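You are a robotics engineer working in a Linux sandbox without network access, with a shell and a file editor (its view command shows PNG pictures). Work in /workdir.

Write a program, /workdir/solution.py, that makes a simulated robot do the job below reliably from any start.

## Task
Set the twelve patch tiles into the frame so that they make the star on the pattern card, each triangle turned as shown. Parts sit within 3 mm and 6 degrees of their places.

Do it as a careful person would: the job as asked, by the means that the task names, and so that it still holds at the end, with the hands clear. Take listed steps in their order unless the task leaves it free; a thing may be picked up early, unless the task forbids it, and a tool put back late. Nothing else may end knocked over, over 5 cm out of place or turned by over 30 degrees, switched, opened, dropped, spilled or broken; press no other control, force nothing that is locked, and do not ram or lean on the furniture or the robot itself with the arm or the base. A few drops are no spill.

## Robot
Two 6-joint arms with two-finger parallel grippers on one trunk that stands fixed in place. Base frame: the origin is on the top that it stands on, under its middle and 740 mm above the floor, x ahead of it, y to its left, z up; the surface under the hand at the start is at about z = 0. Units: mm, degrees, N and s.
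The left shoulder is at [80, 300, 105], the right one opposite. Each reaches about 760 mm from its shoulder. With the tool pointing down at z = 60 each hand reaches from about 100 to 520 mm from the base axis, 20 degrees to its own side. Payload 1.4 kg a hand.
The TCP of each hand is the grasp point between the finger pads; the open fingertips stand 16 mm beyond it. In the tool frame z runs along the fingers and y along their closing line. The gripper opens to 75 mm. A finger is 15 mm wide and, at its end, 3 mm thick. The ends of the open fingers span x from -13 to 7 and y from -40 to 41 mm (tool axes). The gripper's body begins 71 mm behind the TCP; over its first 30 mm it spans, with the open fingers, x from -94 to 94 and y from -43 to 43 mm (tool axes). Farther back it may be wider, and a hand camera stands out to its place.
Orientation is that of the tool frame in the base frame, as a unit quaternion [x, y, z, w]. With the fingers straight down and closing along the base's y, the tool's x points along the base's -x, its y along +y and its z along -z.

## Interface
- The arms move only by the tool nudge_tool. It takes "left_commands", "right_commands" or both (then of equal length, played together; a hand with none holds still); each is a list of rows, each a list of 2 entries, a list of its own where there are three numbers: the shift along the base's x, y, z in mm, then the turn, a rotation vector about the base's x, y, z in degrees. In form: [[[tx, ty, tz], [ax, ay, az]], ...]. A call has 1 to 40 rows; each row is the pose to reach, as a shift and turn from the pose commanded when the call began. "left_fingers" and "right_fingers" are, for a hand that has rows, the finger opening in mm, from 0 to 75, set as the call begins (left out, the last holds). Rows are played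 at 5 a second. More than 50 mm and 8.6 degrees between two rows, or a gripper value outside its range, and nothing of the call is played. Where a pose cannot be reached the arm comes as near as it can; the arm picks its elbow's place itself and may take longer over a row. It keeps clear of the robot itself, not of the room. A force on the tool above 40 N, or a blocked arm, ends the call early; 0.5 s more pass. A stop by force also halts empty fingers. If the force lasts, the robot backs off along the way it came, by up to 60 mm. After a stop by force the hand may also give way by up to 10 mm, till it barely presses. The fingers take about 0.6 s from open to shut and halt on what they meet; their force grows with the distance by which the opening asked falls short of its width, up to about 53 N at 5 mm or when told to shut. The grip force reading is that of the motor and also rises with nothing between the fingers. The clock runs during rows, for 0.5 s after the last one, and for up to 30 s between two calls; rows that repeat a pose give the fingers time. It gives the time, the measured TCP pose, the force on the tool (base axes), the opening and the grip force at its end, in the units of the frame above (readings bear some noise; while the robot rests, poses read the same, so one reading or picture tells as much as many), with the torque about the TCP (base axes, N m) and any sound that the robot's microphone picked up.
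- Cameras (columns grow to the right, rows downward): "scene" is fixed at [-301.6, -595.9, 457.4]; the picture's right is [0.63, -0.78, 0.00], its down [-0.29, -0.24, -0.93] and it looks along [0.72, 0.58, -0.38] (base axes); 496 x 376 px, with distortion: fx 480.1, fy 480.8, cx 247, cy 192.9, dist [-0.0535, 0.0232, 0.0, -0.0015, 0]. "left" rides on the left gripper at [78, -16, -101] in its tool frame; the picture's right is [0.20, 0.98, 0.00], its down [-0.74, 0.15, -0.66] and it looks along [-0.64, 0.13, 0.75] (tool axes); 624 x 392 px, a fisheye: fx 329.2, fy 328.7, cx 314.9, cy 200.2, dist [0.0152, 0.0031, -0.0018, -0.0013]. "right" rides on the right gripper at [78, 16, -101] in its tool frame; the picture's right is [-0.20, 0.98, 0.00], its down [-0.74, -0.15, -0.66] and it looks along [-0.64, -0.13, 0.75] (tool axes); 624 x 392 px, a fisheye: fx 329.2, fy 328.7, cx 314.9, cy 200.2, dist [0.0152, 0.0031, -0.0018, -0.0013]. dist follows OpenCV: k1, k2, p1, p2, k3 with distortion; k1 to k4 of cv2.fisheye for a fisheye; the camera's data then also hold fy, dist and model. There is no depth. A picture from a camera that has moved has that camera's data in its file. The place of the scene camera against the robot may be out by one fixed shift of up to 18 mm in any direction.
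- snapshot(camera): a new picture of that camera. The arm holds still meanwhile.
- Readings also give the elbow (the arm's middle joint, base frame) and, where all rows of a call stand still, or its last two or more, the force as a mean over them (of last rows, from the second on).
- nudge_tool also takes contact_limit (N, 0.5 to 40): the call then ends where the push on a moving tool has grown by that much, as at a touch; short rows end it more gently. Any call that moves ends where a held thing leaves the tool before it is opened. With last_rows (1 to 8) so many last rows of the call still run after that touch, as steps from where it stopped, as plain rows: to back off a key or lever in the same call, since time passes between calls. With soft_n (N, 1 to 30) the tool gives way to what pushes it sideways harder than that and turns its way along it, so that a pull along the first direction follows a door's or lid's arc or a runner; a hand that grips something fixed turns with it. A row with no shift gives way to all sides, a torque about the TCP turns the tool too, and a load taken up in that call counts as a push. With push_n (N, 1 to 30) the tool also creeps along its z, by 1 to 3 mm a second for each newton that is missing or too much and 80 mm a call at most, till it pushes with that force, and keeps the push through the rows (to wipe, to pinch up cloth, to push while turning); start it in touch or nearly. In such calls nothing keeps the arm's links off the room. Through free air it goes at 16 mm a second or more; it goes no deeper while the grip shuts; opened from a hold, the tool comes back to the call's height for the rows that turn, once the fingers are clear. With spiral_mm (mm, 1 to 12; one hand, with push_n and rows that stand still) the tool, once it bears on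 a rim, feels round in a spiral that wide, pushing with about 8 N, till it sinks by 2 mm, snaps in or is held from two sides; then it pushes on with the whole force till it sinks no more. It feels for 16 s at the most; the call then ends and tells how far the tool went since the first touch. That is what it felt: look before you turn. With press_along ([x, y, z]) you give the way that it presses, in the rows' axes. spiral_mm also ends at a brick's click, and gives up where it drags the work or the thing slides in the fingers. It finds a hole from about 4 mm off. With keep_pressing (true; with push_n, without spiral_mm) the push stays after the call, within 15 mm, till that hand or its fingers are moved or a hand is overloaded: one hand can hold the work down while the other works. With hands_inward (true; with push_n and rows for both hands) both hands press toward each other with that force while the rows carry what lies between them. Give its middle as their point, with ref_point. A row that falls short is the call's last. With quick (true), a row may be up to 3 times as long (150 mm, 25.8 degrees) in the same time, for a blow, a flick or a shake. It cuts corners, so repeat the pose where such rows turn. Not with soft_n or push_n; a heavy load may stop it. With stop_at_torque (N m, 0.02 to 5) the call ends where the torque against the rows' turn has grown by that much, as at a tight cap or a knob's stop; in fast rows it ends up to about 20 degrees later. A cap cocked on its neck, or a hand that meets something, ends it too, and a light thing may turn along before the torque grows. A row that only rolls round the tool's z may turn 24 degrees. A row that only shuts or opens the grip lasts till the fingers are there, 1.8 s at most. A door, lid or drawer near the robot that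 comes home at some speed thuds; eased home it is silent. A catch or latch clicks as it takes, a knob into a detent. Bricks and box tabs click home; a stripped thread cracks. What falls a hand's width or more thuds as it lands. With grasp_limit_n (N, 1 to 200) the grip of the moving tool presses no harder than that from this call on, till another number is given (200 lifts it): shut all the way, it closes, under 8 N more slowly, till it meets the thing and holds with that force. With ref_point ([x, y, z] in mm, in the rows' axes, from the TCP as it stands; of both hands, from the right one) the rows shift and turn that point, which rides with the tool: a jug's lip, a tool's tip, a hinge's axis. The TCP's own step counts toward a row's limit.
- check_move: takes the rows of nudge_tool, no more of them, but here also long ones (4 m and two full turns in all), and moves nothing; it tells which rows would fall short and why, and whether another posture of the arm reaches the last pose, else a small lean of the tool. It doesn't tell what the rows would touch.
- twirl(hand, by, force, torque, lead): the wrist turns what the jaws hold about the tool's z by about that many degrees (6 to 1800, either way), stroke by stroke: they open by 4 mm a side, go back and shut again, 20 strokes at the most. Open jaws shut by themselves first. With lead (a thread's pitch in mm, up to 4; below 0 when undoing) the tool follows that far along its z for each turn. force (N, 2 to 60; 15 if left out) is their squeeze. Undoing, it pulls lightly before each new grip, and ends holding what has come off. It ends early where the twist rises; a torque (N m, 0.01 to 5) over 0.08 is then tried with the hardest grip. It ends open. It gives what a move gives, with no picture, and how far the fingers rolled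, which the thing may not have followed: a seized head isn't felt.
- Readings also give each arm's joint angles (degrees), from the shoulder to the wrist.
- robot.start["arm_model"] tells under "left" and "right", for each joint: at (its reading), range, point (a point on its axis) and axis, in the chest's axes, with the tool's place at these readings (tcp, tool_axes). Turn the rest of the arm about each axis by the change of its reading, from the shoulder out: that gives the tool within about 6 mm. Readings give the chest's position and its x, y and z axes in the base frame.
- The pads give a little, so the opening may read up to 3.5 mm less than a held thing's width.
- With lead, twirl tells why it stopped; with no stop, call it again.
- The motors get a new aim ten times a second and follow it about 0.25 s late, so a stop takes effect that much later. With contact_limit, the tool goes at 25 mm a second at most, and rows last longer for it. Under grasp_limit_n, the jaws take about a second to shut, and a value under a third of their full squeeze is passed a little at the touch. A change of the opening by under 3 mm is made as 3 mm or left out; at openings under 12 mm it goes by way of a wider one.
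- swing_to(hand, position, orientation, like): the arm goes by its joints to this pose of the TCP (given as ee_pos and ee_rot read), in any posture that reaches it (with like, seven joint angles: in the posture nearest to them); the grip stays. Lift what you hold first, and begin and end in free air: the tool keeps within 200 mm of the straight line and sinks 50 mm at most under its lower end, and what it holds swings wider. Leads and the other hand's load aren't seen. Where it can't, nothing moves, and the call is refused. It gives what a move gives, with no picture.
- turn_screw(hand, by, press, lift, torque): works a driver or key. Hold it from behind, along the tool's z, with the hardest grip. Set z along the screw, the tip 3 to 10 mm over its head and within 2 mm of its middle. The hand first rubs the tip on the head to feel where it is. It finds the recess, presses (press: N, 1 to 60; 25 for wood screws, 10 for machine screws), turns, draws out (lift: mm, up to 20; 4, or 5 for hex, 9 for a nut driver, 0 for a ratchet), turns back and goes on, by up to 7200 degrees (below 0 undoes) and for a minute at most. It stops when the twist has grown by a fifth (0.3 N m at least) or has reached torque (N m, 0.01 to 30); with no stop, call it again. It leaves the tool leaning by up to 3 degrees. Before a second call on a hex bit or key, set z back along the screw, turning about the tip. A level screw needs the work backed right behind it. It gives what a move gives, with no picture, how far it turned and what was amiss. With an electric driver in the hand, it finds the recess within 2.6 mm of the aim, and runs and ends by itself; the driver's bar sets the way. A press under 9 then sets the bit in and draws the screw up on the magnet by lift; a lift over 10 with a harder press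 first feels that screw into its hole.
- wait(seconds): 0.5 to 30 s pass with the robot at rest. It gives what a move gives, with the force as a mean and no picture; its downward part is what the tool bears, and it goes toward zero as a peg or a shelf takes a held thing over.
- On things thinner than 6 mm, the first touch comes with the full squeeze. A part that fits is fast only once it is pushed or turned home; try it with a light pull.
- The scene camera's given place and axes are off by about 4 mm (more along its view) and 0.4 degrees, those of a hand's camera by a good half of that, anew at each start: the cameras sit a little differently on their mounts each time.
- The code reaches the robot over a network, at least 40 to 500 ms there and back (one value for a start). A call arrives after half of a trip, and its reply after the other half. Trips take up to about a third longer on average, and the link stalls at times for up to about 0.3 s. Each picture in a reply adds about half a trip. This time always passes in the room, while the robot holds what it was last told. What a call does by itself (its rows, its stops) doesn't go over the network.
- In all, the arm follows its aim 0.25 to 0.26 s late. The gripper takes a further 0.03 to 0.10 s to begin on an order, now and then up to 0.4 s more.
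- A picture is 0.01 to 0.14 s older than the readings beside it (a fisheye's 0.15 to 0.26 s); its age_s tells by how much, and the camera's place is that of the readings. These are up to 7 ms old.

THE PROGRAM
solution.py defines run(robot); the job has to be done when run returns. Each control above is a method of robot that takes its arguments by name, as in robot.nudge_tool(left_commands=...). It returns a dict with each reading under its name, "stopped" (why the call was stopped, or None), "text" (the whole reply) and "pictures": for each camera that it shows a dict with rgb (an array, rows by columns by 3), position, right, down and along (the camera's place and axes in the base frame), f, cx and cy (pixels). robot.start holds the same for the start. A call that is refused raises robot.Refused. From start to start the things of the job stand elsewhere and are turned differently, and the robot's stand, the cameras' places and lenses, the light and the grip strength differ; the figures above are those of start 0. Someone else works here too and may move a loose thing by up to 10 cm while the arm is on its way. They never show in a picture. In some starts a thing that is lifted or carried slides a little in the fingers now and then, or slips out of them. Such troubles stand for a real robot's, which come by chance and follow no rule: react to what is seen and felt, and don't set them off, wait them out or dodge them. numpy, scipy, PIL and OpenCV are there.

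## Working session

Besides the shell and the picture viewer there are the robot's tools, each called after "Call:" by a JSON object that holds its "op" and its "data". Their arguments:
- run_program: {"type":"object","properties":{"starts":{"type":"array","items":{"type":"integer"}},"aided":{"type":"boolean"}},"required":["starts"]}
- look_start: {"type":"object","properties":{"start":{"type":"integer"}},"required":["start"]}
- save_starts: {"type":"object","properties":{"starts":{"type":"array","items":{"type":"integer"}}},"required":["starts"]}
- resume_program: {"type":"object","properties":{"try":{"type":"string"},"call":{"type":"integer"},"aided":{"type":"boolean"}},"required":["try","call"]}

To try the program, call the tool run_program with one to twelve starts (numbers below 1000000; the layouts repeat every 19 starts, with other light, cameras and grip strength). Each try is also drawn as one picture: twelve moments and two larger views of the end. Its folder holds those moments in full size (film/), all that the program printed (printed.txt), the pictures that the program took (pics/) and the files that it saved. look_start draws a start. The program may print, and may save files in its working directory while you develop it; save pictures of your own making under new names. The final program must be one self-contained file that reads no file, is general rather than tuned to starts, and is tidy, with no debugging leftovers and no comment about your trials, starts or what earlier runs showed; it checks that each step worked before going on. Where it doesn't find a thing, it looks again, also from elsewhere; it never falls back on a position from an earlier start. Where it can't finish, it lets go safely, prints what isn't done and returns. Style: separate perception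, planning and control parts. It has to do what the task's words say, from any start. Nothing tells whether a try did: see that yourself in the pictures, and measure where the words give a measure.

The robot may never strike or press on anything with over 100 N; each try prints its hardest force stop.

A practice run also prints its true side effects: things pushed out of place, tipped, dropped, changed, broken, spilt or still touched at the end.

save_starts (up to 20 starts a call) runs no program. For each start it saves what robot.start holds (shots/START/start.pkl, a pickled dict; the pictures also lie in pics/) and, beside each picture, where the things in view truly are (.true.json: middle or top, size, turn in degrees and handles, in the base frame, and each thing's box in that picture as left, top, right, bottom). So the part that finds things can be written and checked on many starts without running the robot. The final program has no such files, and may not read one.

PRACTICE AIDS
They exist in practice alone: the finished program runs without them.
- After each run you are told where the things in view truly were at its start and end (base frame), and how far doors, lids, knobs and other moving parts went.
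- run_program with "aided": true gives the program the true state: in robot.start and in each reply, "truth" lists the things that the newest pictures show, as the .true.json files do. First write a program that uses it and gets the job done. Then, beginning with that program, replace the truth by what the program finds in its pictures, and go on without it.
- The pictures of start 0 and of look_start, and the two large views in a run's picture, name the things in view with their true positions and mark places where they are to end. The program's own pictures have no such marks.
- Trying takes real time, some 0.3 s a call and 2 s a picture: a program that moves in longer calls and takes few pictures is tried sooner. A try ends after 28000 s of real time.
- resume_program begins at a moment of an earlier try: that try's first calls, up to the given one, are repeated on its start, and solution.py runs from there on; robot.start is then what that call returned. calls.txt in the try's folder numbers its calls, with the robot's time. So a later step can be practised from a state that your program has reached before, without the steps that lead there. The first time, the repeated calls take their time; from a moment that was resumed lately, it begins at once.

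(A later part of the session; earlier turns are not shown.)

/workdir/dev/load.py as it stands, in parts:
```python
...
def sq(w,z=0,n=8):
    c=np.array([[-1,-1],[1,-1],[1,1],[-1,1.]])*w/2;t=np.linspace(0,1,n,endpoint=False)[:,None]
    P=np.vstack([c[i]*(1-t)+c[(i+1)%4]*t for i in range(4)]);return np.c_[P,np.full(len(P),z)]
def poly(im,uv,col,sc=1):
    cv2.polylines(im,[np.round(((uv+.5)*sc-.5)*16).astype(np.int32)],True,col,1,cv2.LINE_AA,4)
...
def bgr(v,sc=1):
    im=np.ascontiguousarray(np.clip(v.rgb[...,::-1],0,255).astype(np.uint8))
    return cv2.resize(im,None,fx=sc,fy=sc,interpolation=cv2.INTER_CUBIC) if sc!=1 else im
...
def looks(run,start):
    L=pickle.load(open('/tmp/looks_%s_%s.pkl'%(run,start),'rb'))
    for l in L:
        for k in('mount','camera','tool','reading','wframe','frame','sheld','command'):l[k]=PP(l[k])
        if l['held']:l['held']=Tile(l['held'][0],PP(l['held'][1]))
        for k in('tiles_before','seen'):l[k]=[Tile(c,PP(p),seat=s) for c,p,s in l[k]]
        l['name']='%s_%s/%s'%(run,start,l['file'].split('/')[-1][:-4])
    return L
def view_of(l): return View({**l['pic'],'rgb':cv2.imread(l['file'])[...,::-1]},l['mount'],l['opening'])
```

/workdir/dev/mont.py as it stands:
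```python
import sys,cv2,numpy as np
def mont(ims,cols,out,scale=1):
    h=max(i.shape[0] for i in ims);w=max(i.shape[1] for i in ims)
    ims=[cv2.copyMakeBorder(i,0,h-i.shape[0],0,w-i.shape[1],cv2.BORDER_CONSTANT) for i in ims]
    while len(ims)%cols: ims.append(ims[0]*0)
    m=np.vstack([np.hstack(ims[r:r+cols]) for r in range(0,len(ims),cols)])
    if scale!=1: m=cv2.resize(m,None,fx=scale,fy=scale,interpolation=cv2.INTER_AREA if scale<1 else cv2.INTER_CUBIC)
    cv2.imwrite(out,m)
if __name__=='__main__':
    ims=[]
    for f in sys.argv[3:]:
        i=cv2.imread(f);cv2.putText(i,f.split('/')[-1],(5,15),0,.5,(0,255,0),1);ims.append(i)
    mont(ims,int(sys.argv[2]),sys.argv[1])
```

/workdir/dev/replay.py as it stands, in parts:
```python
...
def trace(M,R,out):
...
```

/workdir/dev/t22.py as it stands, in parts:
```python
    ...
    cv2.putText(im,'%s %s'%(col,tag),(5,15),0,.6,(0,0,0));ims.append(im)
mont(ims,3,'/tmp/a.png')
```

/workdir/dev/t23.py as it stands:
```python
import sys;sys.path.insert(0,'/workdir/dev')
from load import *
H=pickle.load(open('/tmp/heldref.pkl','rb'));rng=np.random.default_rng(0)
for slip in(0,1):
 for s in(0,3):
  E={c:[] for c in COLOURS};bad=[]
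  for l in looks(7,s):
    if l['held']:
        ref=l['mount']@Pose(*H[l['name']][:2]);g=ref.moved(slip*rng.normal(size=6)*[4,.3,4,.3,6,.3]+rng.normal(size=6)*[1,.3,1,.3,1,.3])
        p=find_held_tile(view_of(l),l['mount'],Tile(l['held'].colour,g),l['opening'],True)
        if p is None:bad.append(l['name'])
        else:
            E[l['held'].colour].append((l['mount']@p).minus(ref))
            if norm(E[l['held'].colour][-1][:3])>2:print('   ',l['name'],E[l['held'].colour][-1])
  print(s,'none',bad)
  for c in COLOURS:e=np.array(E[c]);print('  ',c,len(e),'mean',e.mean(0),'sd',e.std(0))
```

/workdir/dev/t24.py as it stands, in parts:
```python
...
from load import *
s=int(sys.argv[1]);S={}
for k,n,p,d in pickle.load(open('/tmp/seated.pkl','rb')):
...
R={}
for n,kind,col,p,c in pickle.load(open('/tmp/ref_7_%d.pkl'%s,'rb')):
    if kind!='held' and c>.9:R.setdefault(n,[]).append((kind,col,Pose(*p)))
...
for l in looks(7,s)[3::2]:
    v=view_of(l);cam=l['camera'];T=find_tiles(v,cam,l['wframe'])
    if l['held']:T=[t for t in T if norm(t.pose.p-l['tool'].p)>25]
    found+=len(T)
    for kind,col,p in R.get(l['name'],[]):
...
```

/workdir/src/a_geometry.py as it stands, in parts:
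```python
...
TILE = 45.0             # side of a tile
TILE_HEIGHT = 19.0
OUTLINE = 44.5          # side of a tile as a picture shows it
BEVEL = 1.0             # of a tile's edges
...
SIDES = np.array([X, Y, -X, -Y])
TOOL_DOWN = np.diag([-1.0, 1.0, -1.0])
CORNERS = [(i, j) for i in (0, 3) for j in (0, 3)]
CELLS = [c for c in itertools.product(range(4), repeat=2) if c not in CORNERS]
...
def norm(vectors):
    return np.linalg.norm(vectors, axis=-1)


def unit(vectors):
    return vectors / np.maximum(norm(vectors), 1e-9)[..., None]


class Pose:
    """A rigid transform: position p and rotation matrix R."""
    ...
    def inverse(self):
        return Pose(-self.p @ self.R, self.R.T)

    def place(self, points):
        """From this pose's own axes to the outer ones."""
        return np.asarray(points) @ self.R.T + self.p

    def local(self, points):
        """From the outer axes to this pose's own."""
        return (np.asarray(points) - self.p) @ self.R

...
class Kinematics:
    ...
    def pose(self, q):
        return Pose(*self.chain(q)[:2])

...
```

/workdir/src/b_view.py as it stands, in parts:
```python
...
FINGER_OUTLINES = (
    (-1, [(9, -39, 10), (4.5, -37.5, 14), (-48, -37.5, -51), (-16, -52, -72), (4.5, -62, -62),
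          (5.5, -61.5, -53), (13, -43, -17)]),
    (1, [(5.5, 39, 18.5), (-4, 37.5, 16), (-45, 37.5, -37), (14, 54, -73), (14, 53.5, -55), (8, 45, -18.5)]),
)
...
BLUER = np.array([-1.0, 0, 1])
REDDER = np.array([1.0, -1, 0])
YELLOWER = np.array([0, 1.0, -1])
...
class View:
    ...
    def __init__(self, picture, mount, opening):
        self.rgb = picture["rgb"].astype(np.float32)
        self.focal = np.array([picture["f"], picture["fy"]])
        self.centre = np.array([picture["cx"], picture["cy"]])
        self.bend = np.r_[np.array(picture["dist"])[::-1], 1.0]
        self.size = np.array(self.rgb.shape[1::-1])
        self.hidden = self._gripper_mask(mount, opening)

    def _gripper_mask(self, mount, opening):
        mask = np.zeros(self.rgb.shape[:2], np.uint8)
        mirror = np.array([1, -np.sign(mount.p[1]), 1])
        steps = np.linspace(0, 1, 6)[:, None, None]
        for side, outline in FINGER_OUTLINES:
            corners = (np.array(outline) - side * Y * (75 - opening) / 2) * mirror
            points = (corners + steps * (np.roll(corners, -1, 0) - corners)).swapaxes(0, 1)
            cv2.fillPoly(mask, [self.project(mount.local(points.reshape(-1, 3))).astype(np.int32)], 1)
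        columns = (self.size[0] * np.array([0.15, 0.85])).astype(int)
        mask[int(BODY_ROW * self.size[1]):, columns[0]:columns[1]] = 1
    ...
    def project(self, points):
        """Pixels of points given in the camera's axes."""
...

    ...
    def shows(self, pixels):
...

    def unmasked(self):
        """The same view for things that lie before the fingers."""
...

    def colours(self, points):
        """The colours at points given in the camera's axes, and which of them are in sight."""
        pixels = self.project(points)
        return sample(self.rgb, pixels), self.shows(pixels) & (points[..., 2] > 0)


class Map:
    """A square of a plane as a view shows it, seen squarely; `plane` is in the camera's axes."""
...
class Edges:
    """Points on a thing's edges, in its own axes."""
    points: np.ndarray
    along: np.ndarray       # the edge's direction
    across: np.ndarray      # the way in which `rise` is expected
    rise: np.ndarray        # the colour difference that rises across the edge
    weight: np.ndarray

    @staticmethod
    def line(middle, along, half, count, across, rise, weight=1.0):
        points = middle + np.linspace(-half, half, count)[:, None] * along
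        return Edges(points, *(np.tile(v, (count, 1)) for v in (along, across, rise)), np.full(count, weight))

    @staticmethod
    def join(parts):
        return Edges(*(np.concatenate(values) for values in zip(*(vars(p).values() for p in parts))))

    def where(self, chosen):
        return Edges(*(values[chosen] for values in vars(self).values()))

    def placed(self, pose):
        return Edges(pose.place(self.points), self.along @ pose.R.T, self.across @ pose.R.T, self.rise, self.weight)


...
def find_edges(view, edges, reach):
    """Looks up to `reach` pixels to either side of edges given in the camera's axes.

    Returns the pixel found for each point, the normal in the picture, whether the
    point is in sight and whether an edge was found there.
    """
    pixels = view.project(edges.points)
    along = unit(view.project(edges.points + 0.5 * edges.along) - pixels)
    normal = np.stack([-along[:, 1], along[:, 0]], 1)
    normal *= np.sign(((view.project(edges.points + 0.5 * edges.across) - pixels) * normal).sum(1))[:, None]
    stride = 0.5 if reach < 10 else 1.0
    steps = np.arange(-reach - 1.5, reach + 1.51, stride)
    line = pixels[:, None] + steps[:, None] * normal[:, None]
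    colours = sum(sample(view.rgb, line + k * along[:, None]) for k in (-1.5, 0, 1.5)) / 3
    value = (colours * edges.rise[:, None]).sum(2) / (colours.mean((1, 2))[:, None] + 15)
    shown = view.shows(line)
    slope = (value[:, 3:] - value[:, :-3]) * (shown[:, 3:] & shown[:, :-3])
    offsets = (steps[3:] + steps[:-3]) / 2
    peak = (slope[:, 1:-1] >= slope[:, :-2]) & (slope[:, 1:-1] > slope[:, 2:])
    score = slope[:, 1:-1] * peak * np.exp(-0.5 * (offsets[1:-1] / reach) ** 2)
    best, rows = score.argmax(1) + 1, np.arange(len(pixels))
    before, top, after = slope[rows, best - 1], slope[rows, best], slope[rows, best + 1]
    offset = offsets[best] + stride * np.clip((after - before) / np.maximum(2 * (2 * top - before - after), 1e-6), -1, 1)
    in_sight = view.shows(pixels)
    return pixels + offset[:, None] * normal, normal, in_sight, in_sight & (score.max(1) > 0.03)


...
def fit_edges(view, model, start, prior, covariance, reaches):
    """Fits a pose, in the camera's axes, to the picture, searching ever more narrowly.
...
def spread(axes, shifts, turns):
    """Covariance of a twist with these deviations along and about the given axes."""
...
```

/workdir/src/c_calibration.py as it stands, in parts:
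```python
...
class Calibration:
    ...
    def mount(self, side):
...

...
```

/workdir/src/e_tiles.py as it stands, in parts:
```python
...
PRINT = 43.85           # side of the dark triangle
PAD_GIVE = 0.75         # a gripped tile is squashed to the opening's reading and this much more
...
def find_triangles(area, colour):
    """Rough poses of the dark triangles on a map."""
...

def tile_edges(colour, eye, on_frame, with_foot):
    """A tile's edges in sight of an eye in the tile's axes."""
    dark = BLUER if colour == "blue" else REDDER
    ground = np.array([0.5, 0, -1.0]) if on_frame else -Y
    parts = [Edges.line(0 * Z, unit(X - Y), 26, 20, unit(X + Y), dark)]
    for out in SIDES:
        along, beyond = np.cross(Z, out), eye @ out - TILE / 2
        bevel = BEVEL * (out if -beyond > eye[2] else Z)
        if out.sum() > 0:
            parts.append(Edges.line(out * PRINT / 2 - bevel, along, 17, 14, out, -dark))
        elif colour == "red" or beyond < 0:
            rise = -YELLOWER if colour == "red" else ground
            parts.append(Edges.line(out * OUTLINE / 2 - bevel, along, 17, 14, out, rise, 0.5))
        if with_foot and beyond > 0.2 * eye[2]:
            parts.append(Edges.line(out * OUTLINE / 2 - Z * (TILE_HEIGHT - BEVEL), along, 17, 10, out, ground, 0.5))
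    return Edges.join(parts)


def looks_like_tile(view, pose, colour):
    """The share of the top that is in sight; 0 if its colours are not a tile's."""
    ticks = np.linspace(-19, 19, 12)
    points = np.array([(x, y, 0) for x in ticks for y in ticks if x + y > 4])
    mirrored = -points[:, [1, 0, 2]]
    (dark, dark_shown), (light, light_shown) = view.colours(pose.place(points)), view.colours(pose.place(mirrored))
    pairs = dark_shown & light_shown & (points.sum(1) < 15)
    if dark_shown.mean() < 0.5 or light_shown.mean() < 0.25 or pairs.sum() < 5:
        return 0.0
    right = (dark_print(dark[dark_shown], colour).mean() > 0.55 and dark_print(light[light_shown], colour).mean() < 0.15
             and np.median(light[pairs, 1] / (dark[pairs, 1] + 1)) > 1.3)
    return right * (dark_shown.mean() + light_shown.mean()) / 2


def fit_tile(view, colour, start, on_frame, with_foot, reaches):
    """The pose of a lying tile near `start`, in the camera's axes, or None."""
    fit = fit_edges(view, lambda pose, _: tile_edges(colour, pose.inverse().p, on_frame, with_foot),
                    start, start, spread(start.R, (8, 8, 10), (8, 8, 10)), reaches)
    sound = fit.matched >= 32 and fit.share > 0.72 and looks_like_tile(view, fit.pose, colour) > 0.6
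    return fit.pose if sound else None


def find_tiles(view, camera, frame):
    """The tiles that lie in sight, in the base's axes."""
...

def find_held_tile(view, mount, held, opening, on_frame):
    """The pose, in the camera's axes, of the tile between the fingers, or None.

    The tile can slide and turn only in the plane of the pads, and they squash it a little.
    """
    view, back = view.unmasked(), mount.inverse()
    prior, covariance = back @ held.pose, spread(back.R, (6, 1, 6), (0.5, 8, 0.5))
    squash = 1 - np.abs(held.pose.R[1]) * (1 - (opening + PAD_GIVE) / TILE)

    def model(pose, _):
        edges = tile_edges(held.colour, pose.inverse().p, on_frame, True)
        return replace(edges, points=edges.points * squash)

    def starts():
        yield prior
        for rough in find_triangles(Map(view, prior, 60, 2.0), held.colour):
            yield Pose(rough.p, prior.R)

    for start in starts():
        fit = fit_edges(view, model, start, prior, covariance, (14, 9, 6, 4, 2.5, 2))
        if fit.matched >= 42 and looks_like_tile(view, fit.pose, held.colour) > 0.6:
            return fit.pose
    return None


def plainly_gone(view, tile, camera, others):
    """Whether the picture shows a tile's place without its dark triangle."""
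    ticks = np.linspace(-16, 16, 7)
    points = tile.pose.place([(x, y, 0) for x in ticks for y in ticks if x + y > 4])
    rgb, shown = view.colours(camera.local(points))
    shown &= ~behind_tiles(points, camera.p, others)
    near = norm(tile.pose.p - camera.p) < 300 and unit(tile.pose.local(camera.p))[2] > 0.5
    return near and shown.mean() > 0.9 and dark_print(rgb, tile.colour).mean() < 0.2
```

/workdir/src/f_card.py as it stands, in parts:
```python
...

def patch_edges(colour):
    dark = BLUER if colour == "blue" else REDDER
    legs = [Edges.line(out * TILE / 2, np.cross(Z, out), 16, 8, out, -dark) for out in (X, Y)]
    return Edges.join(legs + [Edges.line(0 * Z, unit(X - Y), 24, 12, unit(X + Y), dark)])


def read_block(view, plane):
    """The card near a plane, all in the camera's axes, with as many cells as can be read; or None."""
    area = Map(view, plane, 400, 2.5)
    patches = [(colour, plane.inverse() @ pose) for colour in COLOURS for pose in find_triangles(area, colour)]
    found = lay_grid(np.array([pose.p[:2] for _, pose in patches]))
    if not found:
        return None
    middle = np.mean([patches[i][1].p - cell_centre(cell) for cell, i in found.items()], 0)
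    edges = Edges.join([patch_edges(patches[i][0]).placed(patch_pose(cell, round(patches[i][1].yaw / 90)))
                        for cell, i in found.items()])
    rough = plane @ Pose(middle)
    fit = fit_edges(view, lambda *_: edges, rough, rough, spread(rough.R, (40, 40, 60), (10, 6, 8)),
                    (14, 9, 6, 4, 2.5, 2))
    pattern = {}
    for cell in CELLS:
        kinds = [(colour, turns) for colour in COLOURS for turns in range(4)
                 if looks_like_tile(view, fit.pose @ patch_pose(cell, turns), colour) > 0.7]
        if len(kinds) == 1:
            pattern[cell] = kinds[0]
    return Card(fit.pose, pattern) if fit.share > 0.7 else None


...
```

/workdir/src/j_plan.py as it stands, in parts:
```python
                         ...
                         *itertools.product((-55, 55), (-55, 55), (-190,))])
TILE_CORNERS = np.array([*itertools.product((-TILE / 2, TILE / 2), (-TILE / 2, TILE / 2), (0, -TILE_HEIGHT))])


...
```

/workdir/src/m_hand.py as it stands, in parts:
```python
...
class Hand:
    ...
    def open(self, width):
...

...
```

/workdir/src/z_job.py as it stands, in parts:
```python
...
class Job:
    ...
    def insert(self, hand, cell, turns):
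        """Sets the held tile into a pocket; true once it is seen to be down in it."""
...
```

```bash
cd /workdir && cat > dev/ed.py <<'EOF'
def sub(f,a,b):
    f='/workdir/src/'+f;s=open(f).read();assert s.count(a)==1,(f,a,s.count(a));open(f,'w').write(s.replace(a,b))
def cut(f,a,b,new):
    """replaces from marker a up to (not including) marker b"""
    f='/workdir/src/'+f;s=open(f).read();i=s.index(a);j=s.index(b,i) if b else len(s);open(f,'w').write(s[:i]+new+s[j:])
EOF
PYTHONPATH=dev python3 - <<'EOF'
from ed import *
# tile corners belong to the geometry
sub('j_plan.py','''TILE_CORNERS = np.array([*itertools.product((-TILE / 2, TILE / 2), (-TILE / 2, TILE / 2), (0, -TILE_HEIGHT))])
''','')
sub('a_geometry.py','''CORNERS = [(i, j)''','''TILE_CORNERS = np.array([*itertools.product((-TILE / 2, TILE / 2), (-TILE / 2, TILE / 2), (0, -TILE_HEIGHT))])
CORNERS = [(i, j)''')
sub('b_view.py','''        self.hidden = self._gripper_mask(mount, opening)

    def _gripper_mask(self, mount, opening):
        mask = np.zeros(self.rgb.shape[:2], np.uint8)
        mirror = np.array([1, -np.sign(mount.p[1]), 1])
        steps = np.linspace(0, 1, 6)[:, None, None]
        for side, outline in FINGER_OUTLINES:
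            corners = (np.array(outline) - side * Y * (75 - opening) / 2) * mirror
            points = (corners + steps * (np.roll(corners, -1, 0) - corners)).swapaxes(0, 1)
            cv2.fillPoly(mask, [self.project(mount.local(points.reshape(-1, 3))).astype(np.int32)], 1)
''','''        self.mount, self.opening = mount, opening
        self.hidden = self._gripper_mask()

    def _gripper_mask(self):
        mask = np.zeros(self.rgb.shape[:2], np.uint8)
        mirror = np.array([1, -np.sign(self.mount.p[1]), 1])
        steps = np.linspace(0, 1, 6)[:, None, None]
        for side, outline in FINGER_OUTLINES:
            corners = (np.array(outline) - side * Y * (75 - self.opening) / 2) * mirror
            points = (corners + steps * (np.roll(corners, -1, 0) - corners)).swapaxes(0, 1)
            cv2.fillPoly(mask, [self.project(self.mount.local(points.reshape(-1, 3))).astype(np.int32)], 1)
''')
sub('b_view.py','''    def colours(self, points):''','''    def past_tile(self, pose):
        """The same view for things that lie beyond a tile with this pose in the camera's axes."""
        view = copy.copy(self)
        outline = cv2.convexHull(self.project(pose.place(1.08 * TILE_CORNERS)).astype(np.int32))
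        view.hidden = cv2.fillConvexPoly(self.hidden.copy(), outline, 1)
        return view

    def colours(self, points):''')
sub('b_view.py','''    weight: np.ndarray

    @staticmethod
    def line(middle, along, half, count, across, rise, weight=1.0):
        points = middle + np.linspace(-half, half, count)[:, None] * along
        return Edges(points, *(np.tile(v, (count, 1)) for v in (along, across, rise)), np.full(count, weight))
''','''    weight: np.ndarray
    level: np.ndarray       # what that difference has to reach, as a share of the brightness

    @staticmethod
    def line(middle, along, half, count, across, rise, weight=1.0, level=-np.inf):
        points = middle + np.linspace(-half, half, count)[:, None] * along
        return Edges(points, *(np.array([value] * count) for value in (along, across, rise, weight, level)))
''')
sub('b_view.py','''        return Edges(pose.place(self.points), self.along @ pose.R.T, self.across @ pose.R.T, self.rise, self.weight)
''','''        return replace(self, points=pose.place(self.points), along=self.along @ pose.R.T, across=self.across @ pose.R.T)
''')
sub('b_view.py','''    value = (colours * edges.rise[:, None]).sum(2) / (colours.mean((1, 2))[:, None] + 15)
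    shown = view.shows(line)
    slope = (value[:, 3:] - value[:, :-3]) * (shown[:, 3:] & shown[:, :-3])
    offsets = (steps[3:] + steps[:-3]) / 2
    peak = (slope[:, 1:-1] >= slope[:, :-2]) & (slope[:, 1:-1] > slope[:, 2:])
''','''    value, light, shown = (colours * edges.rise[:, None]).sum(2), colours.mean(2) + 15, view.shows(line)
    slope = (value[:, 3:] - value[:, :-3]) * (shown[:, 3:] & shown[:, :-3]) / light.mean(1, keepdims=True)
    offsets = (steps[3:] + steps[:-3]) / 2
    reached = (value / light)[:, 4:-1] > edges.level[:, None]
    peak = (slope[:, 1:-1] >= slope[:, :-2]) & (slope[:, 1:-1] > slope[:, 2:]) & reached
''')
cut('e_tiles.py','def tile_edges','def looks_like_tile','''def dark_edge(colour, middle, inward, half, count):
    """An edge of a dark triangle."""
    rise, level = (BLUER, 0.08) if colour == "blue" else (REDDER, 0.35)
    return Edges.line(middle, np.cross(Z, inward), half, count, inward, rise, level=level)


def tile_edges(colour, eye, on_frame, with_foot):
    """A tile's edges in sight of an eye in the tile's axes."""
    ground = np.array([0.5, 0, -1.0]) if on_frame else -Y
    parts = [dark_edge(colour, 0 * Z, unit(X + Y), 26, 20)]
    for out in SIDES:
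        along, beyond = np.cross(Z, out), eye @ out - TILE / 2
        bevel = BEVEL * (out if -beyond > eye[2] else Z)
        if out.sum() > 0:
            parts.append(dark_edge(colour, out * PRINT / 2 - bevel, -out, 17, 14))
        elif colour == "red" or beyond < 0:
            rise = -YELLOWER if colour == "red" else ground
            parts.append(Edges.line(out * OUTLINE / 2 - bevel, along, 17, 14, out, rise, 0.5))
        if with_foot and beyond > 0.2 * eye[2]:
            parts.append(Edges.line(out * OUTLINE / 2 - Z * (TILE_HEIGHT - BEVEL), along, 17, 10, out, ground, 0.5))
    return Edges.join(parts)


''')
cut('e_tiles.py','def find_held_tile','def plainly_gone','''def find_held_tile(view, held, on_frame):
    """The pose, in the camera's axes, of the tile between the fingers, or None.

    The tile can slide and turn only in the plane of the pads, and they squash it a little.
    """
    view, back = view.unmasked(), view.mount.inverse()
    prior, covariance = back @ held.pose, spread(back.R, (6, 1, 6), (0.5, 8, 0.5))
    squash = 1 - np.abs(held.pose.R[1]) * (1 - (view.opening + PAD_GIVE) / TILE)

    def model(pose, _):
        edges = tile_edges(held.colour, pose.inverse().p, on_frame, True)
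        return replace(edges, points=edges.points * squash)

    starts = [prior] + [Pose(rough.p, prior.R) for rough in find_triangles(Map(view, prior, 40, 2.0), held.colour)]
    fits = [fit_edges(view, model, start, prior, covariance, reaches)
            for start in starts for reaches in ((5, 4, 2.5, 2), (14, 9, 6, 4, 2.5, 2))]
    best = max(fits, key=lambda fit: fit.matched)
    return best.pose if best.matched >= 42 and looks_like_tile(view, best.pose, held.colour) > 0.6 else None


''')
cut('f_card.py','def patch_edges','def read_block','''def patch_edges(colour):
    legs = [dark_edge(colour, out * TILE / 2, -out, 16, 8) for out in (X, Y)]
    return Edges.join(legs + [dark_edge(colour, 0 * Z, unit(X + Y), 24, 12)])


''')
EOF
sed -i 's/find_held_tile(view_of(l),l\[.mount.\],Tile(l\[.held.\].colour,g),l\[.opening.\],True)/find_held_tile(view_of(l),Tile(l["held"].colour,g),True)/' dev/t23.py
python3 - <<'EOF'
s=open('/workdir/dev/t24.py').read()
s=s.replace("cam=l['camera'];T=find_tiles","cam=l['camera']\n    if l['held']:v=v.past_tile(Pose(*H[l['name']][:2]))\n    T=find_tiles").replace("s=int(sys.argv[1]);","s=int(sys.argv[1]);H=pickle.load(open('/tmp/heldref.pkl','rb'));")
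open('/workdir/dev/t24.py','w').write(s)
EOF
export OMP_NUM_THREADS=1 OPENBLAS_NUM_THREADS=1
time (python3 dev/t24.py 0 > /tmp/o0 & python3 dev/t24.py 3 >/tmp/o3 & wait); cat /tmp/o0 /tmp/o3; python3 dev/t23.py
```

```text
   7_0/109_right frame blue [ 1.62 -1.16 -1.66 -1.22 -0.23 -0.3 ] dist 162
   7_0/189_left frame red [ 3.38 -0.23 -5.25 -0.08  0.55  0.05] dist 108
   7_0/298_left frame red [ 0.54 -2.98 -1.76  1.46 -0.22 -0.  ] dist 198
   7_0/306_left frame blue [ 2.05 -1.06 -1.73 -1.48  0.37 -2.3 ] dist 159
   7_0/306_left frame red [ 0.63 -3.43 -2.06  0.39 -0.69  0.2 ] dist 189
   7_0/330_left frame red [ 0.59 -1.77 -2.67 -0.07 -1.67  0.21] dist 180
   7_0/347_left frame blue [ 3.37  1.02 -2.58 -1.41 -0.56 -0.58] dist 191
   7_0/403_right frame blue [ 1.77  1.33 -1.49  0.64 -0.04  0.01] dist 210
   7_0/403_right frame red [ 4.42 -0.92 -3.55  0.42 -1.56  0.11] dist 185
   7_0/417_left frame blue [ 3.56 -2.47 -3.37 -0.91 -1.39 -0.51] dist 217
   7_0/553_right frame red [ 1.86  1.66 -1.56 -0.12 -0.33 -0.19] dist 213
   7_0/586_right frame red [ 5.08 -1.1  -4.54 -0.28 -1.25  0.5 ] dist 187
start 0 missed 0 of 178 found 276
('loose', 'blue') 42 ray,z,turn median [-0.63  0.54 -0.25  0.2  -0.07] sd [0.54 0.46 0.55 0.45 0.29]
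('loose', 'red') 11 ray,z,turn median [-0.03  0.02 -0.24  0.13 -0.02] sd [0.37 0.26 0.37 0.29 0.17]
('frame', 'blue') 78 ray,z,turn median [ 0.16 -0.14  0.01 -0.08 -0.05] sd [1.15 0.76 0.54 0.38 0.43]
('frame', 'red') 47 ray,z,turn median [ 0.88 -0.54  0.01 -0.22 -0.  ] sd [1.65 1.15 0.5  0.52 0.22]
far on frame 48 z [-4.26 -3.36 -2.89 -1.13 -0.36  0.44  0.55] tilt [0.62 1.26 1.69 1.94]
   7_3/165_right frame blue [ 1.54  0.99 -2.11  1.32  0.56  0.48] dist 182
   7_3/174_right frame blue [ 0.9   3.51 -3.56  0.33  0.14  0.02] dist 195
   7_3/210_right frame blue [ 2.99 -0.35 -1.9  -1.05 -0.51 -1.41] dist 191
   7_3/227_right frame blue [ 9.61 -1.21 -6.26 -3.29 -1.89 -4.11] dist 198
   7_3/244_right frame blue [ 9.48 -1.12 -6.19 -3.5  -1.88 -4.56] dist 197
   7_3/280_right frame blue [ 2.26 -0.42 -1.36 -0.67 -0.21 -0.91] dist 190
   7_3/280_right frame blue [ 1.47 -1.34 -1.67 -1.28 -0.49 -0.19] dist 162
   7_3/340_right frame red [ 3.61  1.55 -2.77 -1.55 -1.28 -1.31] dist 213
   7_3/390_right frame red [ -2.45  -0.42 -10.27   0.51   0.36  -0.03] dist 169
   7_3/394_right frame red [-2.51 -0.51 -8.03  0.87  1.11  0.  ] dist 135
   7_3/408_left frame blue [ 2.59 -1.97 -2.69 -0.89 -0.57 -0.45] dist 227
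   7_3/408_left frame blue [ 2.42 -1.15 -2.64 -0.48 -0.14  0.06] dist 204
   7_3/477_left frame blue [ 9.54  1.82 -5.54 -0.31  0.11  0.06] dist 205
   7_3/514_right frame blue [ 0.49  7.21 -5.24  2.57 -3.29 -4.39] dist 203
   7_3/531_right frame blue [ 1.1   5.95 -3.92  0.44 -1.45 -1.76] dist 200
   7_3/548_right frame blue [ 1.97  7.94 -4.54 -0.72 -0.01 -0.06] dist 203
   7_3/573_right frame blue [ 0.73  5.5  -3.27  1.12 -1.68 -2.38] dist 187
   7_3/606_left loose blue [-6.04 -0.19  5.47 -0.15  0.02  0.01] dist 180
   7_3/653_left frame red [ 8.43  1.65 -5.03  0.44  0.48 -0.07] dist 204
   7_3/666_left frame red [ 0.52 -2.01 -1.92 -0.79  0.53 -0.56] dist 213
start 3 missed 2 of 251 found 355
('loose', 'blue') 38 ray,z,turn median [-0.19  0.18  0.07  0.04 -0.01] sd [1.36 0.94 0.46 0.44 0.26]
('loose', 'red') 20 ray,z,turn median [-0.07  0.08  0.12 -0.18  0.05] sd [0.73 0.49 0.43 0.23 0.19]
('frame', 'blue') 127 ray,z,turn median [ 0.18 -0.1  -0.19 -0.19 -0.09] sd [2.39 1.36 0.7  0.76 0.73]
('frame', 'red') 64 ray,z,turn median [ 0.62 -0.48  0.07 -0.18  0.  ] sd [2.05 1.7  0.4  0.39 0.25]
far on frame 33 z [-6.89 -6.45 -3.59 -1.19 -0.27  0.15  0.31] tilt [0.51 0.97 1.9  2.79]
0 none ['7_0/063_right', '7_0/072_right', '7_0/210_left']
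   blue 67 mean [ 0.08 -0.04 -0.01 -0.13  0.03  0.03] sd [0.34 0.16 0.49 0.25 0.44 0.16]
   red 23 mean [-0.23  0.04  0.41  0.08 -0.21 -0.01] sd [0.29 0.13 0.4  0.25 0.46 0.19]
3 none ['7_3/137_right', '7_3/146_right', '7_3/435_left']
   blue 40 mean [ 0.13  0.04 -0.07 -0.03  0.06  0.02] sd [0.33 0.2  0.55 0.25 0.77 0.2 ]
   red 54 mean [-0.15 -0.02  0.28  0.03 -0.32  0.01] sd [0.22 0.05 0.31 0.23 0.26 0.13]
    7_0/553_right [-3.73  0.66  6.54  0.07  0.36  0.  ]
0 none ['7_0/047_right', '7_0/063_right', '7_0/072_right', '7_0/210_left']
   blue 66 mean [ 0.01 -0.04  0.1  -0.03  0.03  0.07] sd [0.58 0.19 0.94 0.43 0.65 0.26]
   red 23 mean [-0.24  0.03  0.44 -0.01 -0.2  -0.03] sd [0.3  0.12 0.44 0.39 0.31 0.17]
3 none ['7_3/435_left', '7_3/462_left', '7_3/706_left']
   blue 40 mean [ 0.09 -0.02 -0.02 -0.03 -0.04  0.01] sd [0.36 0.21 0.61 0.37 0.93 0.25]
   red 54 mean [-0.14 -0.02  0.27  0.06 -0.3   0.02] sd [0.21 0.05 0.3  0.33 0.26 0.17]
real	0m29.101s
user	0m52.145s
sys	0m0.403s
```

```bash
cd /workdir && PYTHONPATH=dev python3 - <<'EOF'
from ed import *
sub('b_view.py','''    reached = (value / light)[:, 4:-1] > edges.level[:, None]
''','''    beyond = np.minimum(np.searchsorted(steps, offsets[1:-1] + 2.5), len(steps) - 1)
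    reached = (value / light)[:, beyond] > edges.level[:, None]
''')
EOF
export OMP_NUM_THREADS=1 OPENBLAS_NUM_THREADS=1
time (python3 dev/t24.py 0 > /tmp/o0 & python3 dev/t24.py 3 >/tmp/o3 & wait); cat /tmp/o0 /tmp/o3 | cut -c1-120; python3 dev/t23.py
cat > /tmp/z.py <<'EOF'
import sys;sys.path.insert(0,'/workdir/dev')
from load import *
H=pickle.load(open('/tmp/heldref.pkl','rb'))
L={l['name']:l for s in(0,3) for l in looks(7,s)};ims=[]
R={}
for s in(0,3):
  for n,kind,col,p,c in pickle.load(open('/tmp/ref_7_%d.pkl'%s,'rb')):
    if kind!='held' and c>.9:R.setdefault(n,[]).append((kind,col,Pose(*p)))
for n in'7_0/189_left 7_0/403_right 7_0/586_right 7_3/174_right 7_3/394_right 7_3/548_right 7_3/606_left 7_3/653_left'.split():
    l=L[n];v=view_of(l);cam=l['camera']
    if l['held']:v=v.past_tile(Pose(*H[n][:2]))
    T=find_tiles(v,cam,l['wframe'])
    pairs=[(norm((cam@p).p-t.pose.p),p,t) for k,c,p in R[n] for t in T if norm((cam@p).p-t.pose.p)<25];d,p,t=max(pairs,key=lambda a:a[0])
    im=bgr(v,4);im[cv2.resize(v.hidden,None,fx=4,fy=4)>0]//=2;q=cam.inverse()@t.pose
    poly(im,v.project(p.place(sq(44,-1))),(0,255,0),4);poly(im,v.project(q.place(sq(44,-1))),(0,0,255),4)
    c=np.clip(v.project(p.p)*4,240,np.array(im.shape[1::-1])-240).astype(int);im=im[c[1]-240:c[1]+240,c[0]-240:c[0]+240].copy();cv2.putText(im,'%s %.1f'%(n,d),(5,15),0,.5,(0,255,255),1);ims.append(im)
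mont(ims,4,'/tmp/a.png',.9)
EOF
python3 /tmp/z.py
```

```text
   7_0/189_left frame red [ 3.38 -0.23 -5.25 -0.08  0.55  0.05] dist 108
   7_0/298_left frame red [ 0.54 -2.98 -1.76  1.46 -0.22 -0.  ] dist 198
   7_0/306_left frame blue [ 2.19 -1.16 -1.86 -1.53  0.35 -2.3 ] dist 159
   7_0/306_left frame red [ 0.63 -3.43 -2.06  0.39 -0.69  0.2 ] dist 189
   7_0/330_left frame red [ 0.59 -1.77 -2.67 -0.07 -1.67  0.21] dist 180
   7_0/347_left frame blue [ 3.37  1.02 -2.58 -1.41 -0.56 -0.58] dist 191
   7_0/403_right frame blue [ 1.68  1.26 -1.42  0.66 -0.06  0.02] dist 210
   7_0/403_right frame red [ 4.42 -0.92 -3.55  0.42 -1.56  0.11] dist 185
   7_0/417_left frame blue [ 2.24 -1.53 -2.12 -0.69 -0.79 -0.38] dist 214
   7_0/553_right frame red [ 1.86  1.66 -1.56 -0.12 -0.33 -0.19] dist 213
   7_0/586_right frame red [ 5.08 -1.1  -4.54 -0.28 -1.25  0.5 ] dist 187
start 0 missed 0 of 178 found 280
('loose', 'blue') 42 ray,z,turn median [-0.55  0.51 -0.23  0.21 -0.07] sd [0.52 0.45 0.5  0.44 0.29]
('loose', 'red') 11 ray,z,turn median [-0.03  0.02 -0.24  0.11 -0.02] sd [0.37 0.26 0.37 0.29 0.17]
('frame', 'blue') 78 ray,z,turn median [ 0.14 -0.12  0.05 -0.07 -0.04] sd [1.04 0.69 0.6  0.36 0.46]
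('frame', 'red') 47 ray,z,turn median [ 0.88 -0.62  0.01 -0.22 -0.  ] sd [1.64 1.15 0.5  0.53 0.22]
far on frame 48 z [-4.26 -3.61 -2.63 -1.08 -0.1   0.54  0.84] tilt [0.56 1.23 1.69 1.96]
   7_3/165_right frame blue [ 1.71  1.12 -2.37  1.5   0.47  0.47] dist 182
   7_3/174_right frame blue [ 0.89  3.49 -3.53  0.3   0.16  0.05] dist 195
   7_3/340_right frame red [ 3.61  1.55 -2.77 -1.55 -1.28 -1.31] dist 213
   7_3/390_right frame red [ -2.45  -0.42 -10.27   0.51   0.36  -0.03] dist 169
   7_3/394_right frame red [-2.51 -0.51 -8.03  0.87  1.11  0.  ] dist 135
   7_3/408_left frame blue [ 2.53 -1.2  -2.74 -0.44 -0.21  0.06] dist 205
   7_3/477_left frame blue [ 9.14  1.76 -5.29 -0.52  0.17 -0.11] dist 204
   7_3/514_right frame blue [ 1.74  7.33 -4.36 -0.22  0.15 -0.04] dist 203
   7_3/531_right frame blue [ 1.58  5.99 -3.55 -0.68  0.04  0.  ] dist 200
   7_3/548_right frame blue [ 1.95  7.94 -4.54 -0.73 -0.05 -0.11] dist 203
   7_3/606_left loose blue [-6.04 -0.19  5.47 -0.15  0.02  0.01] dist 180
   7_3/653_left frame red [ 8.43  1.65 -5.03  0.44  0.48 -0.07] dist 204
   7_3/666_left frame red [ 0.52 -2.01 -1.92 -0.79  0.53 -0.56] dist 213
start 3 missed 1 of 251 found 358
('loose', 'blue') 38 ray,z,turn median [-0.17  0.17  0.09  0.02 -0.05] sd [1.35 0.93 0.6  0.51 0.41]
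('loose', 'red') 20 ray,z,turn median [-0.07  0.09  0.13 -0.18  0.06] sd [0.73 0.49 0.43 0.23 0.19]
('frame', 'blue') 128 ray,z,turn median [ 0.1  -0.04 -0.18 -0.09 -0.07] sd [1.82 1.04 0.44 0.44 0.19]
('frame', 'red') 64 ray,z,turn median [ 0.62 -0.48  0.07 -0.18  0.  ] sd [2.05 1.7  0.4  0.39 0.25]
far on frame 34 z [-6.89 -6.43 -3.19 -0.98 -0.12  0.71  1.33] tilt [0.47 0.98 1.95 2.79]
0 none []
   blue 70 mean [ 0.13 -0.03 -0.09 -0.14 -0.    0.03] sd [0.31 0.15 0.43 0.24 0.34 0.14]
   red 23 mean [-0.24  0.04  0.42  0.08 -0.22 -0.01] sd [0.3  0.13 0.41 0.25 0.44 0.19]
3 none []
   blue 43 mean [ 0.22  0.03 -0.22 -0.03 -0.04  0.  ] sd [0.3  0.14 0.41 0.23 0.71 0.19]
   red 54 mean [-0.15 -0.02  0.28  0.03 -0.32  0.01] sd [0.22 0.04 0.3  0.23 0.26 0.13]
    7_0/063_right [-4.67  0.28  4.83 -0.71 -0.03 -0.35]
    7_0/553_right [-3.75  0.65  6.55  0.07  0.31  0.02]
0 none []
   blue 70 mean [-0.02 -0.02  0.11 -0.05  0.01  0.06] sd [0.79 0.17 1.06 0.41 0.38 0.2 ]
   red 23 mean [-0.24  0.03  0.44 -0.01 -0.2  -0.03] sd [0.29 0.12 0.44 0.39 0.31 0.17]
3 none ['7_3/706_left']
   blue 42 mean [ 0.17  0.03 -0.14  0.01 -0.11  0.03] sd [0.3  0.16 0.45 0.35 0.86 0.25]
   red 54 mean [-0.14 -0.02  0.27  0.06 -0.3   0.03] sd [0.21 0.05 0.3  0.33 0.26 0.17]
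real	0m27.740s
user	0m50.610s
sys	0m0.428s
```

View /tmp/a.png

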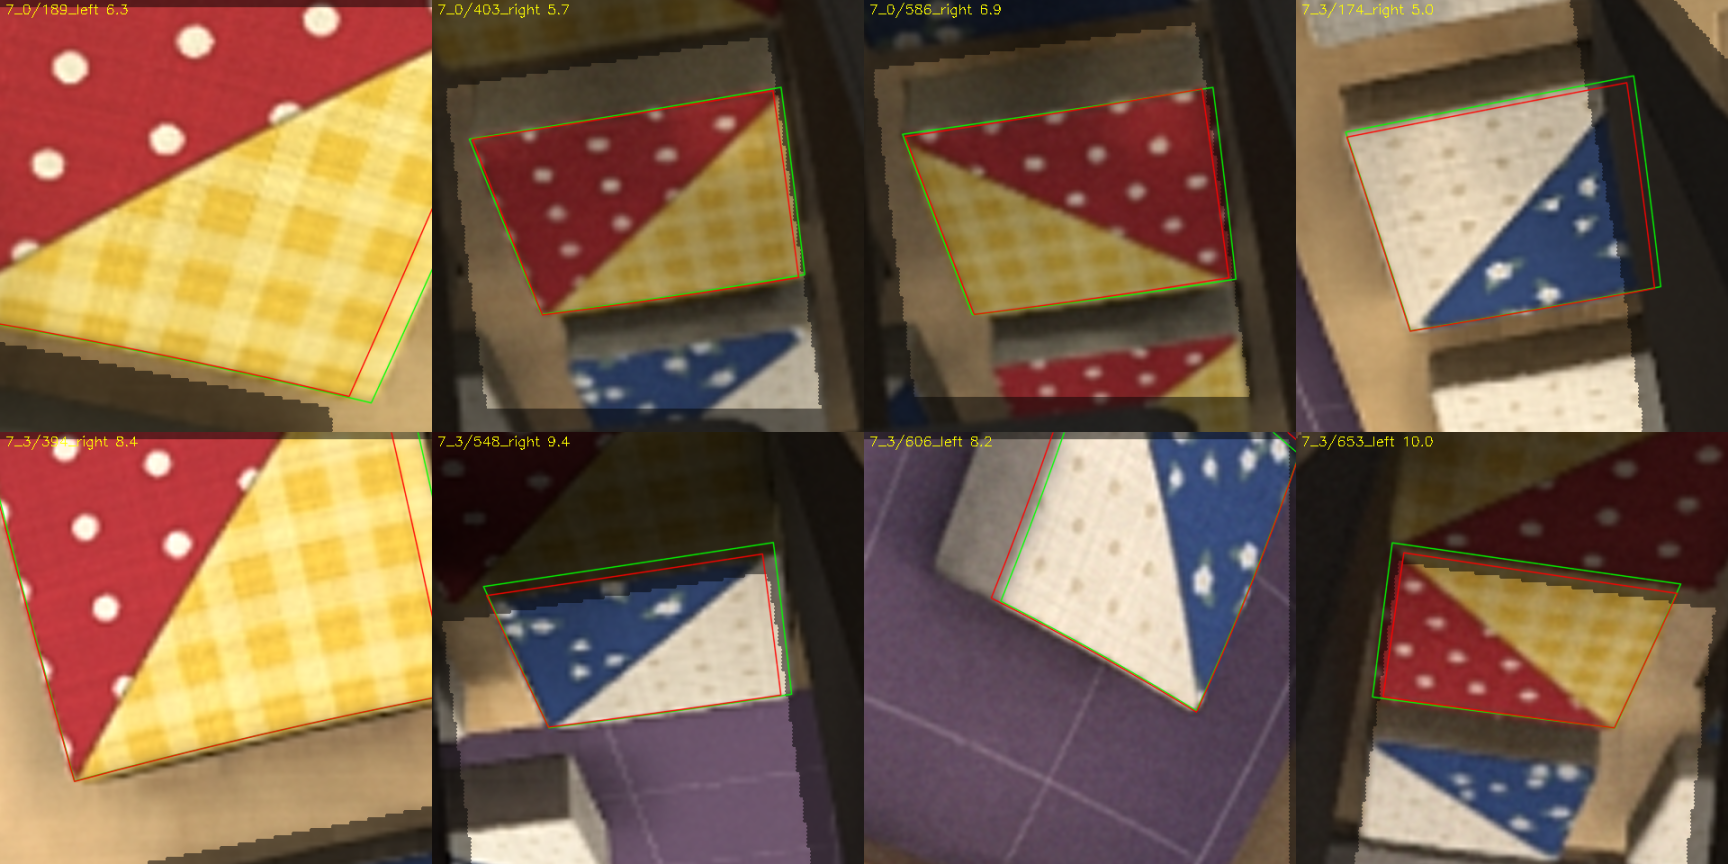

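```bash
cd /workdir && PYTHONPATH=dev python3 - <<'EOF'
from ed import *
sub('e_tiles.py','''    sound = fit.matched >= 32 and fit.share > 0.72 and looks_like_tile(view, fit.pose, colour) > 0.6
    return fit.pose if sound else None
''','''    depth_known = np.trace(fit.covariance[:3, :3]) < (0.02 * norm(fit.pose.p)) ** 2
    sound = depth_known and fit.matched >= 32 and fit.share > 0.72
    return fit.pose if sound and looks_like_tile(view, fit.pose, colour) > 0.6 else None
''')
EOF
export OMP_NUM_THREADS=1 OPENBLAS_NUM_THREADS=1
time (python3 dev/t24.py 0 > /tmp/o0 & python3 dev/t24.py 3 >/tmp/o3 & wait); cat /tmp/o0 /tmp/o3 | cut -c1-120; grep -n -B3 -A6 "travel failed" /tmp/trace_7_*.txt | cut -c1-200; cat runs/007_start*/printed.txt | cut -c1-250
```

```text
   7_0/189_left frame red [ 3.38 -0.23 -5.25 -0.08  0.55  0.05] dist 108
   7_0/298_left frame red [ 0.54 -2.98 -1.76  1.46 -0.22 -0.  ] dist 198
   7_0/306_left frame red [ 0.63 -3.43 -2.06  0.39 -0.69  0.2 ] dist 189
   7_0/330_left frame red [ 0.59 -1.77 -2.67 -0.07 -1.67  0.21] dist 180
   7_0/347_left frame blue [ 3.37  1.02 -2.58 -1.41 -0.56 -0.58] dist 191
   7_0/403_right frame blue [ 1.68  1.26 -1.42  0.66 -0.06  0.02] dist 210
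   7_0/403_right frame red [ 4.42 -0.92 -3.55  0.42 -1.56  0.11] dist 185
   7_0/417_left frame blue [ 2.24 -1.53 -2.12 -0.69 -0.79 -0.38] dist 214
   7_0/553_right frame red [ 1.86  1.66 -1.56 -0.12 -0.33 -0.19] dist 213
   7_0/586_right frame red [ 5.08 -1.1  -4.54 -0.28 -1.25  0.5 ] dist 187
start 0 missed 8 of 178 found 245
('loose', 'blue') 41 ray,z,turn median [-0.59  0.51 -0.23  0.2  -0.05] sd [0.47 0.42 0.5  0.43 0.29]
('loose', 'red') 11 ray,z,turn median [-0.03  0.02 -0.24  0.11 -0.02] sd [0.37 0.26 0.37 0.29 0.17]
('frame', 'blue') 71 ray,z,turn median [ 0.1  -0.1   0.1  -0.08 -0.02] sd [0.99 0.67 0.53 0.34 0.3 ]
('frame', 'red') 47 ray,z,turn median [ 0.88 -0.62  0.01 -0.22 -0.  ] sd [1.64 1.15 0.5  0.53 0.22]
far on frame 40 z [-4.26 -3.72 -2.43 -1.01 -0.14  0.59  0.84] tilt [0.57 1.2  1.37 1.67]
   7_3/165_right frame blue [ 1.71  1.12 -2.37  1.5   0.47  0.47] dist 182
   7_3/390_right frame red [ -2.45  -0.42 -10.27   0.51   0.36  -0.03] dist 169
   7_3/394_right frame red [-2.51 -0.51 -8.03  0.87  1.11  0.  ] dist 135
   7_3/477_left frame blue [ 9.14  1.76 -5.29 -0.52  0.17 -0.11] dist 204
   7_3/653_left frame red [ 8.43  1.65 -5.03  0.44  0.48 -0.07] dist 204
start 3 missed 31 of 251 found 292
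('loose', 'blue') 35 ray,z,turn median [-0.17  0.17  0.1   0.02 -0.06] sd [0.42 0.36 0.38 0.42 0.18]
('loose', 'red') 20 ray,z,turn median [-0.07  0.09  0.13 -0.18  0.06] sd [0.73 0.49 0.43 0.23 0.19]
('frame', 'blue') 103 ray,z,turn median [-0.07  0.08 -0.11 -0.02 -0.08] sd [1.29 0.75 0.41 0.42 0.19]
('frame', 'red') 62 ray,z,turn median [ 0.59 -0.46  0.07 -0.18  0.01] sd [2.02 1.71 0.33 0.36 0.19]
far on frame 28 z [-6.89 -6.52 -3.36 -0.72 -0.01  0.83  1.33] tilt [0.45 1.11 2.11 2.79]
/tmp/trace_7_3.txt-75- 119   insert True
/tmp/trace_7_3.txt-76- 122     look r 149_right [ 335.3 -168.7   73. ] frame True 396/422 s1.2 seen 2 known 12 open 9  F [-0.2 -0.4 -0.7]
/tmp/trace_7_3.txt-77- 122 MOVE right red [ 179.1 -238.9   26. ] yaw 81 tilt 0.4 None -> (2, 1) 2 pitch 0
/tmp/trace_7_3.txt:78: 126   travel failed [ 179.5 -237.2   76.5]
/tmp/trace_7_3.txt-79- 126   pick False
/tmp/trace_7_3.txt-80- 126 MOVE right red [ 179.1 -238.9   26. ] yaw 81 tilt 0.4 None -> (2, 1) 2 pitch 0
/tmp/trace_7_3.txt-81- 129     look r 157_right [ 176.2 -240.1   76.6] frame True 274/289 s0.9 seen 3 known 12 open 9  F [ 0.6 -0.5  1.1]
/tmp/trace_7_3.txt-82- 131     look r 159_right [ 178.4 -239.5   33.6] frame True 186/195 s1.1 seen 1 known 12 open 9  F [ 0.2 -0.7  1.7]
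/tmp/trace_7_3.txt-83- 133     shut 42.9
/tmp/trace_7_3.txt-84- 134   pick True
All twelve tiles sit in the frame as the card shows.
  [call 124] None [" as the arm can: row 1 (row 1: the arm would meet the robot's body; short by 2.0 mm and 3.0 degrees)"]
  [call 125] None [" as the arm can: row 2 (row 2: the arm would meet the robot's body; short by 3.0 mm and 4.0 degrees)"]
  [call 126] None [" as the arm can: row 2 (row 2: the arm would meet the robot's body; short by 3.0 mm and 4.0 degrees)"]
Not done: no right tile sits in row 4 column 3, row 4 column 2.
real	0m27.394s
user	0m49.959s
sys	0m0.383s
```

```bash
cd /workdir && python3 - <<'EOF'
import pickle,numpy as np
np.set_printoptions(suppress=True,linewidth=200,precision=1)
L=pickle.load(open('runs/007_start3/log.pkl','rb'))
for i in range(121,130):
    n,k,o=L[i]
    if n=='nudge_tool':
        r=np.array(k['right_commands']).reshape(-1,6);print(i,len(r),'last',r[-1],'pos',o['right_ee_pos'],o['right_joint angles'],o['clock'])
        if i in(124,):print(r);print(o['text'][:900])
    else:print(i,n,o.get('text','')[:100])
EOF
cat dev/kin.py | head -30
```

```text
121 4 last [ 0.   0.9 31.3  0.4  0.3 -0.2] pos [327.2, -163.7, 74.9] [34.3, 12.8, 0.0, 101.9, 66.6, 90.2, -58.4] 245.4
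122 snapshot taken
123 40 last [-158.4  -65.     9.1   -5.5   -0.3 -177.6] pos [169.8, -228.8, 84.9] [12.4, -33.1, 0.0, 137.3, 78.5, 89.2, 97.1] 255.4
124 3 last [-1.6 -3.7 -4.1 -0.3  0.2 -9.1] pos [168.7, -229.5, 84.0] [12.2, -34.1, 0.0, 137.8, 78.5, 89.1, 98.3] 256.4
[[-0.8 -1.8 -2.  -0.2  0.1 -4.6]
 [-1.6 -3.7 -4.1 -0.3  0.2 -9.1]
 [-1.6 -3.7 -4.1 -0.3  0.2 -9.1]]
clock: 256.4
left_ee_pos: [258.1, 348.5, 114.2]
left_ee_rot: [-0.092, 0.995, 0.016, -0.046]
left_contact_force: [0.9, 0.2, 0.3]
left_wrist_torque: [-0.03, 0.0, -0.02]
left_gripper_width: 0.0
left_finger_force: 37.6
left_joint angles: [-11.6, -0.6, 0.0, 108.8, 76.8, 92.4, -0.9]
left_elbow: [77.0, 302.9, 369.0]
right_ee_pos: [168.7, -229.5, 84.0]
right_ee_rot: [0.682, 0.731, -0.012, -0.018]
right_contact_force: [0.8, 0.3, 0.2]
right_wrist_torque: [0.0, -0.05, 0.04]
right_gripper_width: 65.9
right_finger_force: 0.0
right_joint angles: [12.2, -34.1, 0.0, 137.8, 78.5, 89.1, 98.3]
right_elbow: [-65.1, -327.0, 323.8]
right hand out of reach, approached as far as the arm can: row 1 (row 1: the arm would meet the robot's body; short by 2.0 mm and 3.0 degrees)
right joints allow a turn about the tool's z of: [0.0, -230.0]
chest position: [0.0, -0.0, 104.9]
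chest axes: [[1.0, 0.0, 0.0], [0.0, 1.0, 
125 4 last [-1.5 -3.2 -4.4  0.1  0.4 -8.2] pos [168.8, -229.5, 83.9] [12.2, -34.0, 0.0, 137.8, 78.5, 89.1, 98.3] 257.6
126 4 last [-1.6 -3.2 -4.3  0.2  0.3 -8.2] pos [168.8, -229.5, 83.9] [12.2, -34.0, 0.0, 137.8, 78.5, 89.1, 98.3] 258.8
127 21 last [-1.3 -9.  -3.1  3.9 -0.5 81.7] pos [166.3, -239.2, 81.0] [19.5, -22.0, 0.0, 132.9, 71.7, 88.7, 24.4] 264.4
128 check_move every row is in reach
129 snapshot taken
import numpy as np
from scipy.spatial.transform import Rotation as Rot
DOWN=np.diag([-1.,1,-1])
def rot(axis,deg):
    a=np.radians(deg);x,y,z=axis
    K=np.array([[0,-z,y],[z,0,-x],[-y,x,0.]])
    return np.eye(3)+np.sin(a)*K+(1-np.cos(a))*K@K
def rx(a): return rot((1,0,0),a)
def ry(a): return rot((0,1,0),a)
def rz(a): return rot((0,0,1),a)
def rv(R): return Rot.from_matrix(R).as_rotvec(degrees=True)
class Kin:
    def __init__(s,start,h):
        m=start['arm_model'][h];c=np.array(start['chest position'])
        s.idx=[i for i,a in enumerate(m['axis']) if np.linalg.norm(a)>.5]
        s.at=np.array(m['at'])[s.idx];s.rng=np.array(m['range'])[s.idx]
        s.pt=np.array(m['point'])[s.idx]+c;s.ax=np.array(m['axis'])[s.idx];s.ax/=np.linalg.norm(s.ax,axis=1)[:,None]
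        s.tcp=np.array(m['tcp'])+c;s.R0=Rot.from_matrix(np.array(m['tool_axes']).T).as_matrix()
    def fk(s,q,jac=False):
        R=np.eye(3);t=np.zeros(3);P=[];A=[]
        for p,a,d in zip(s.pt,s.ax,q-s.at):
            P.append(R@p+t);A.append(R@a)
            r=rot(a,d);t=t+R@(p-r@p);R=R@r
        p=R@s.tcp+t;R=R@s.R0
        if not jac: return p,R
        P=np.array(P);A=np.array(A)
        return p,R,np.vstack([np.cross(A,p-P).T*np.pi/180,A.T]),P,A
    def ik(s,p,R,q=None):
        q=(s.at if q is None else q).copy()
        for i in range(60):
```

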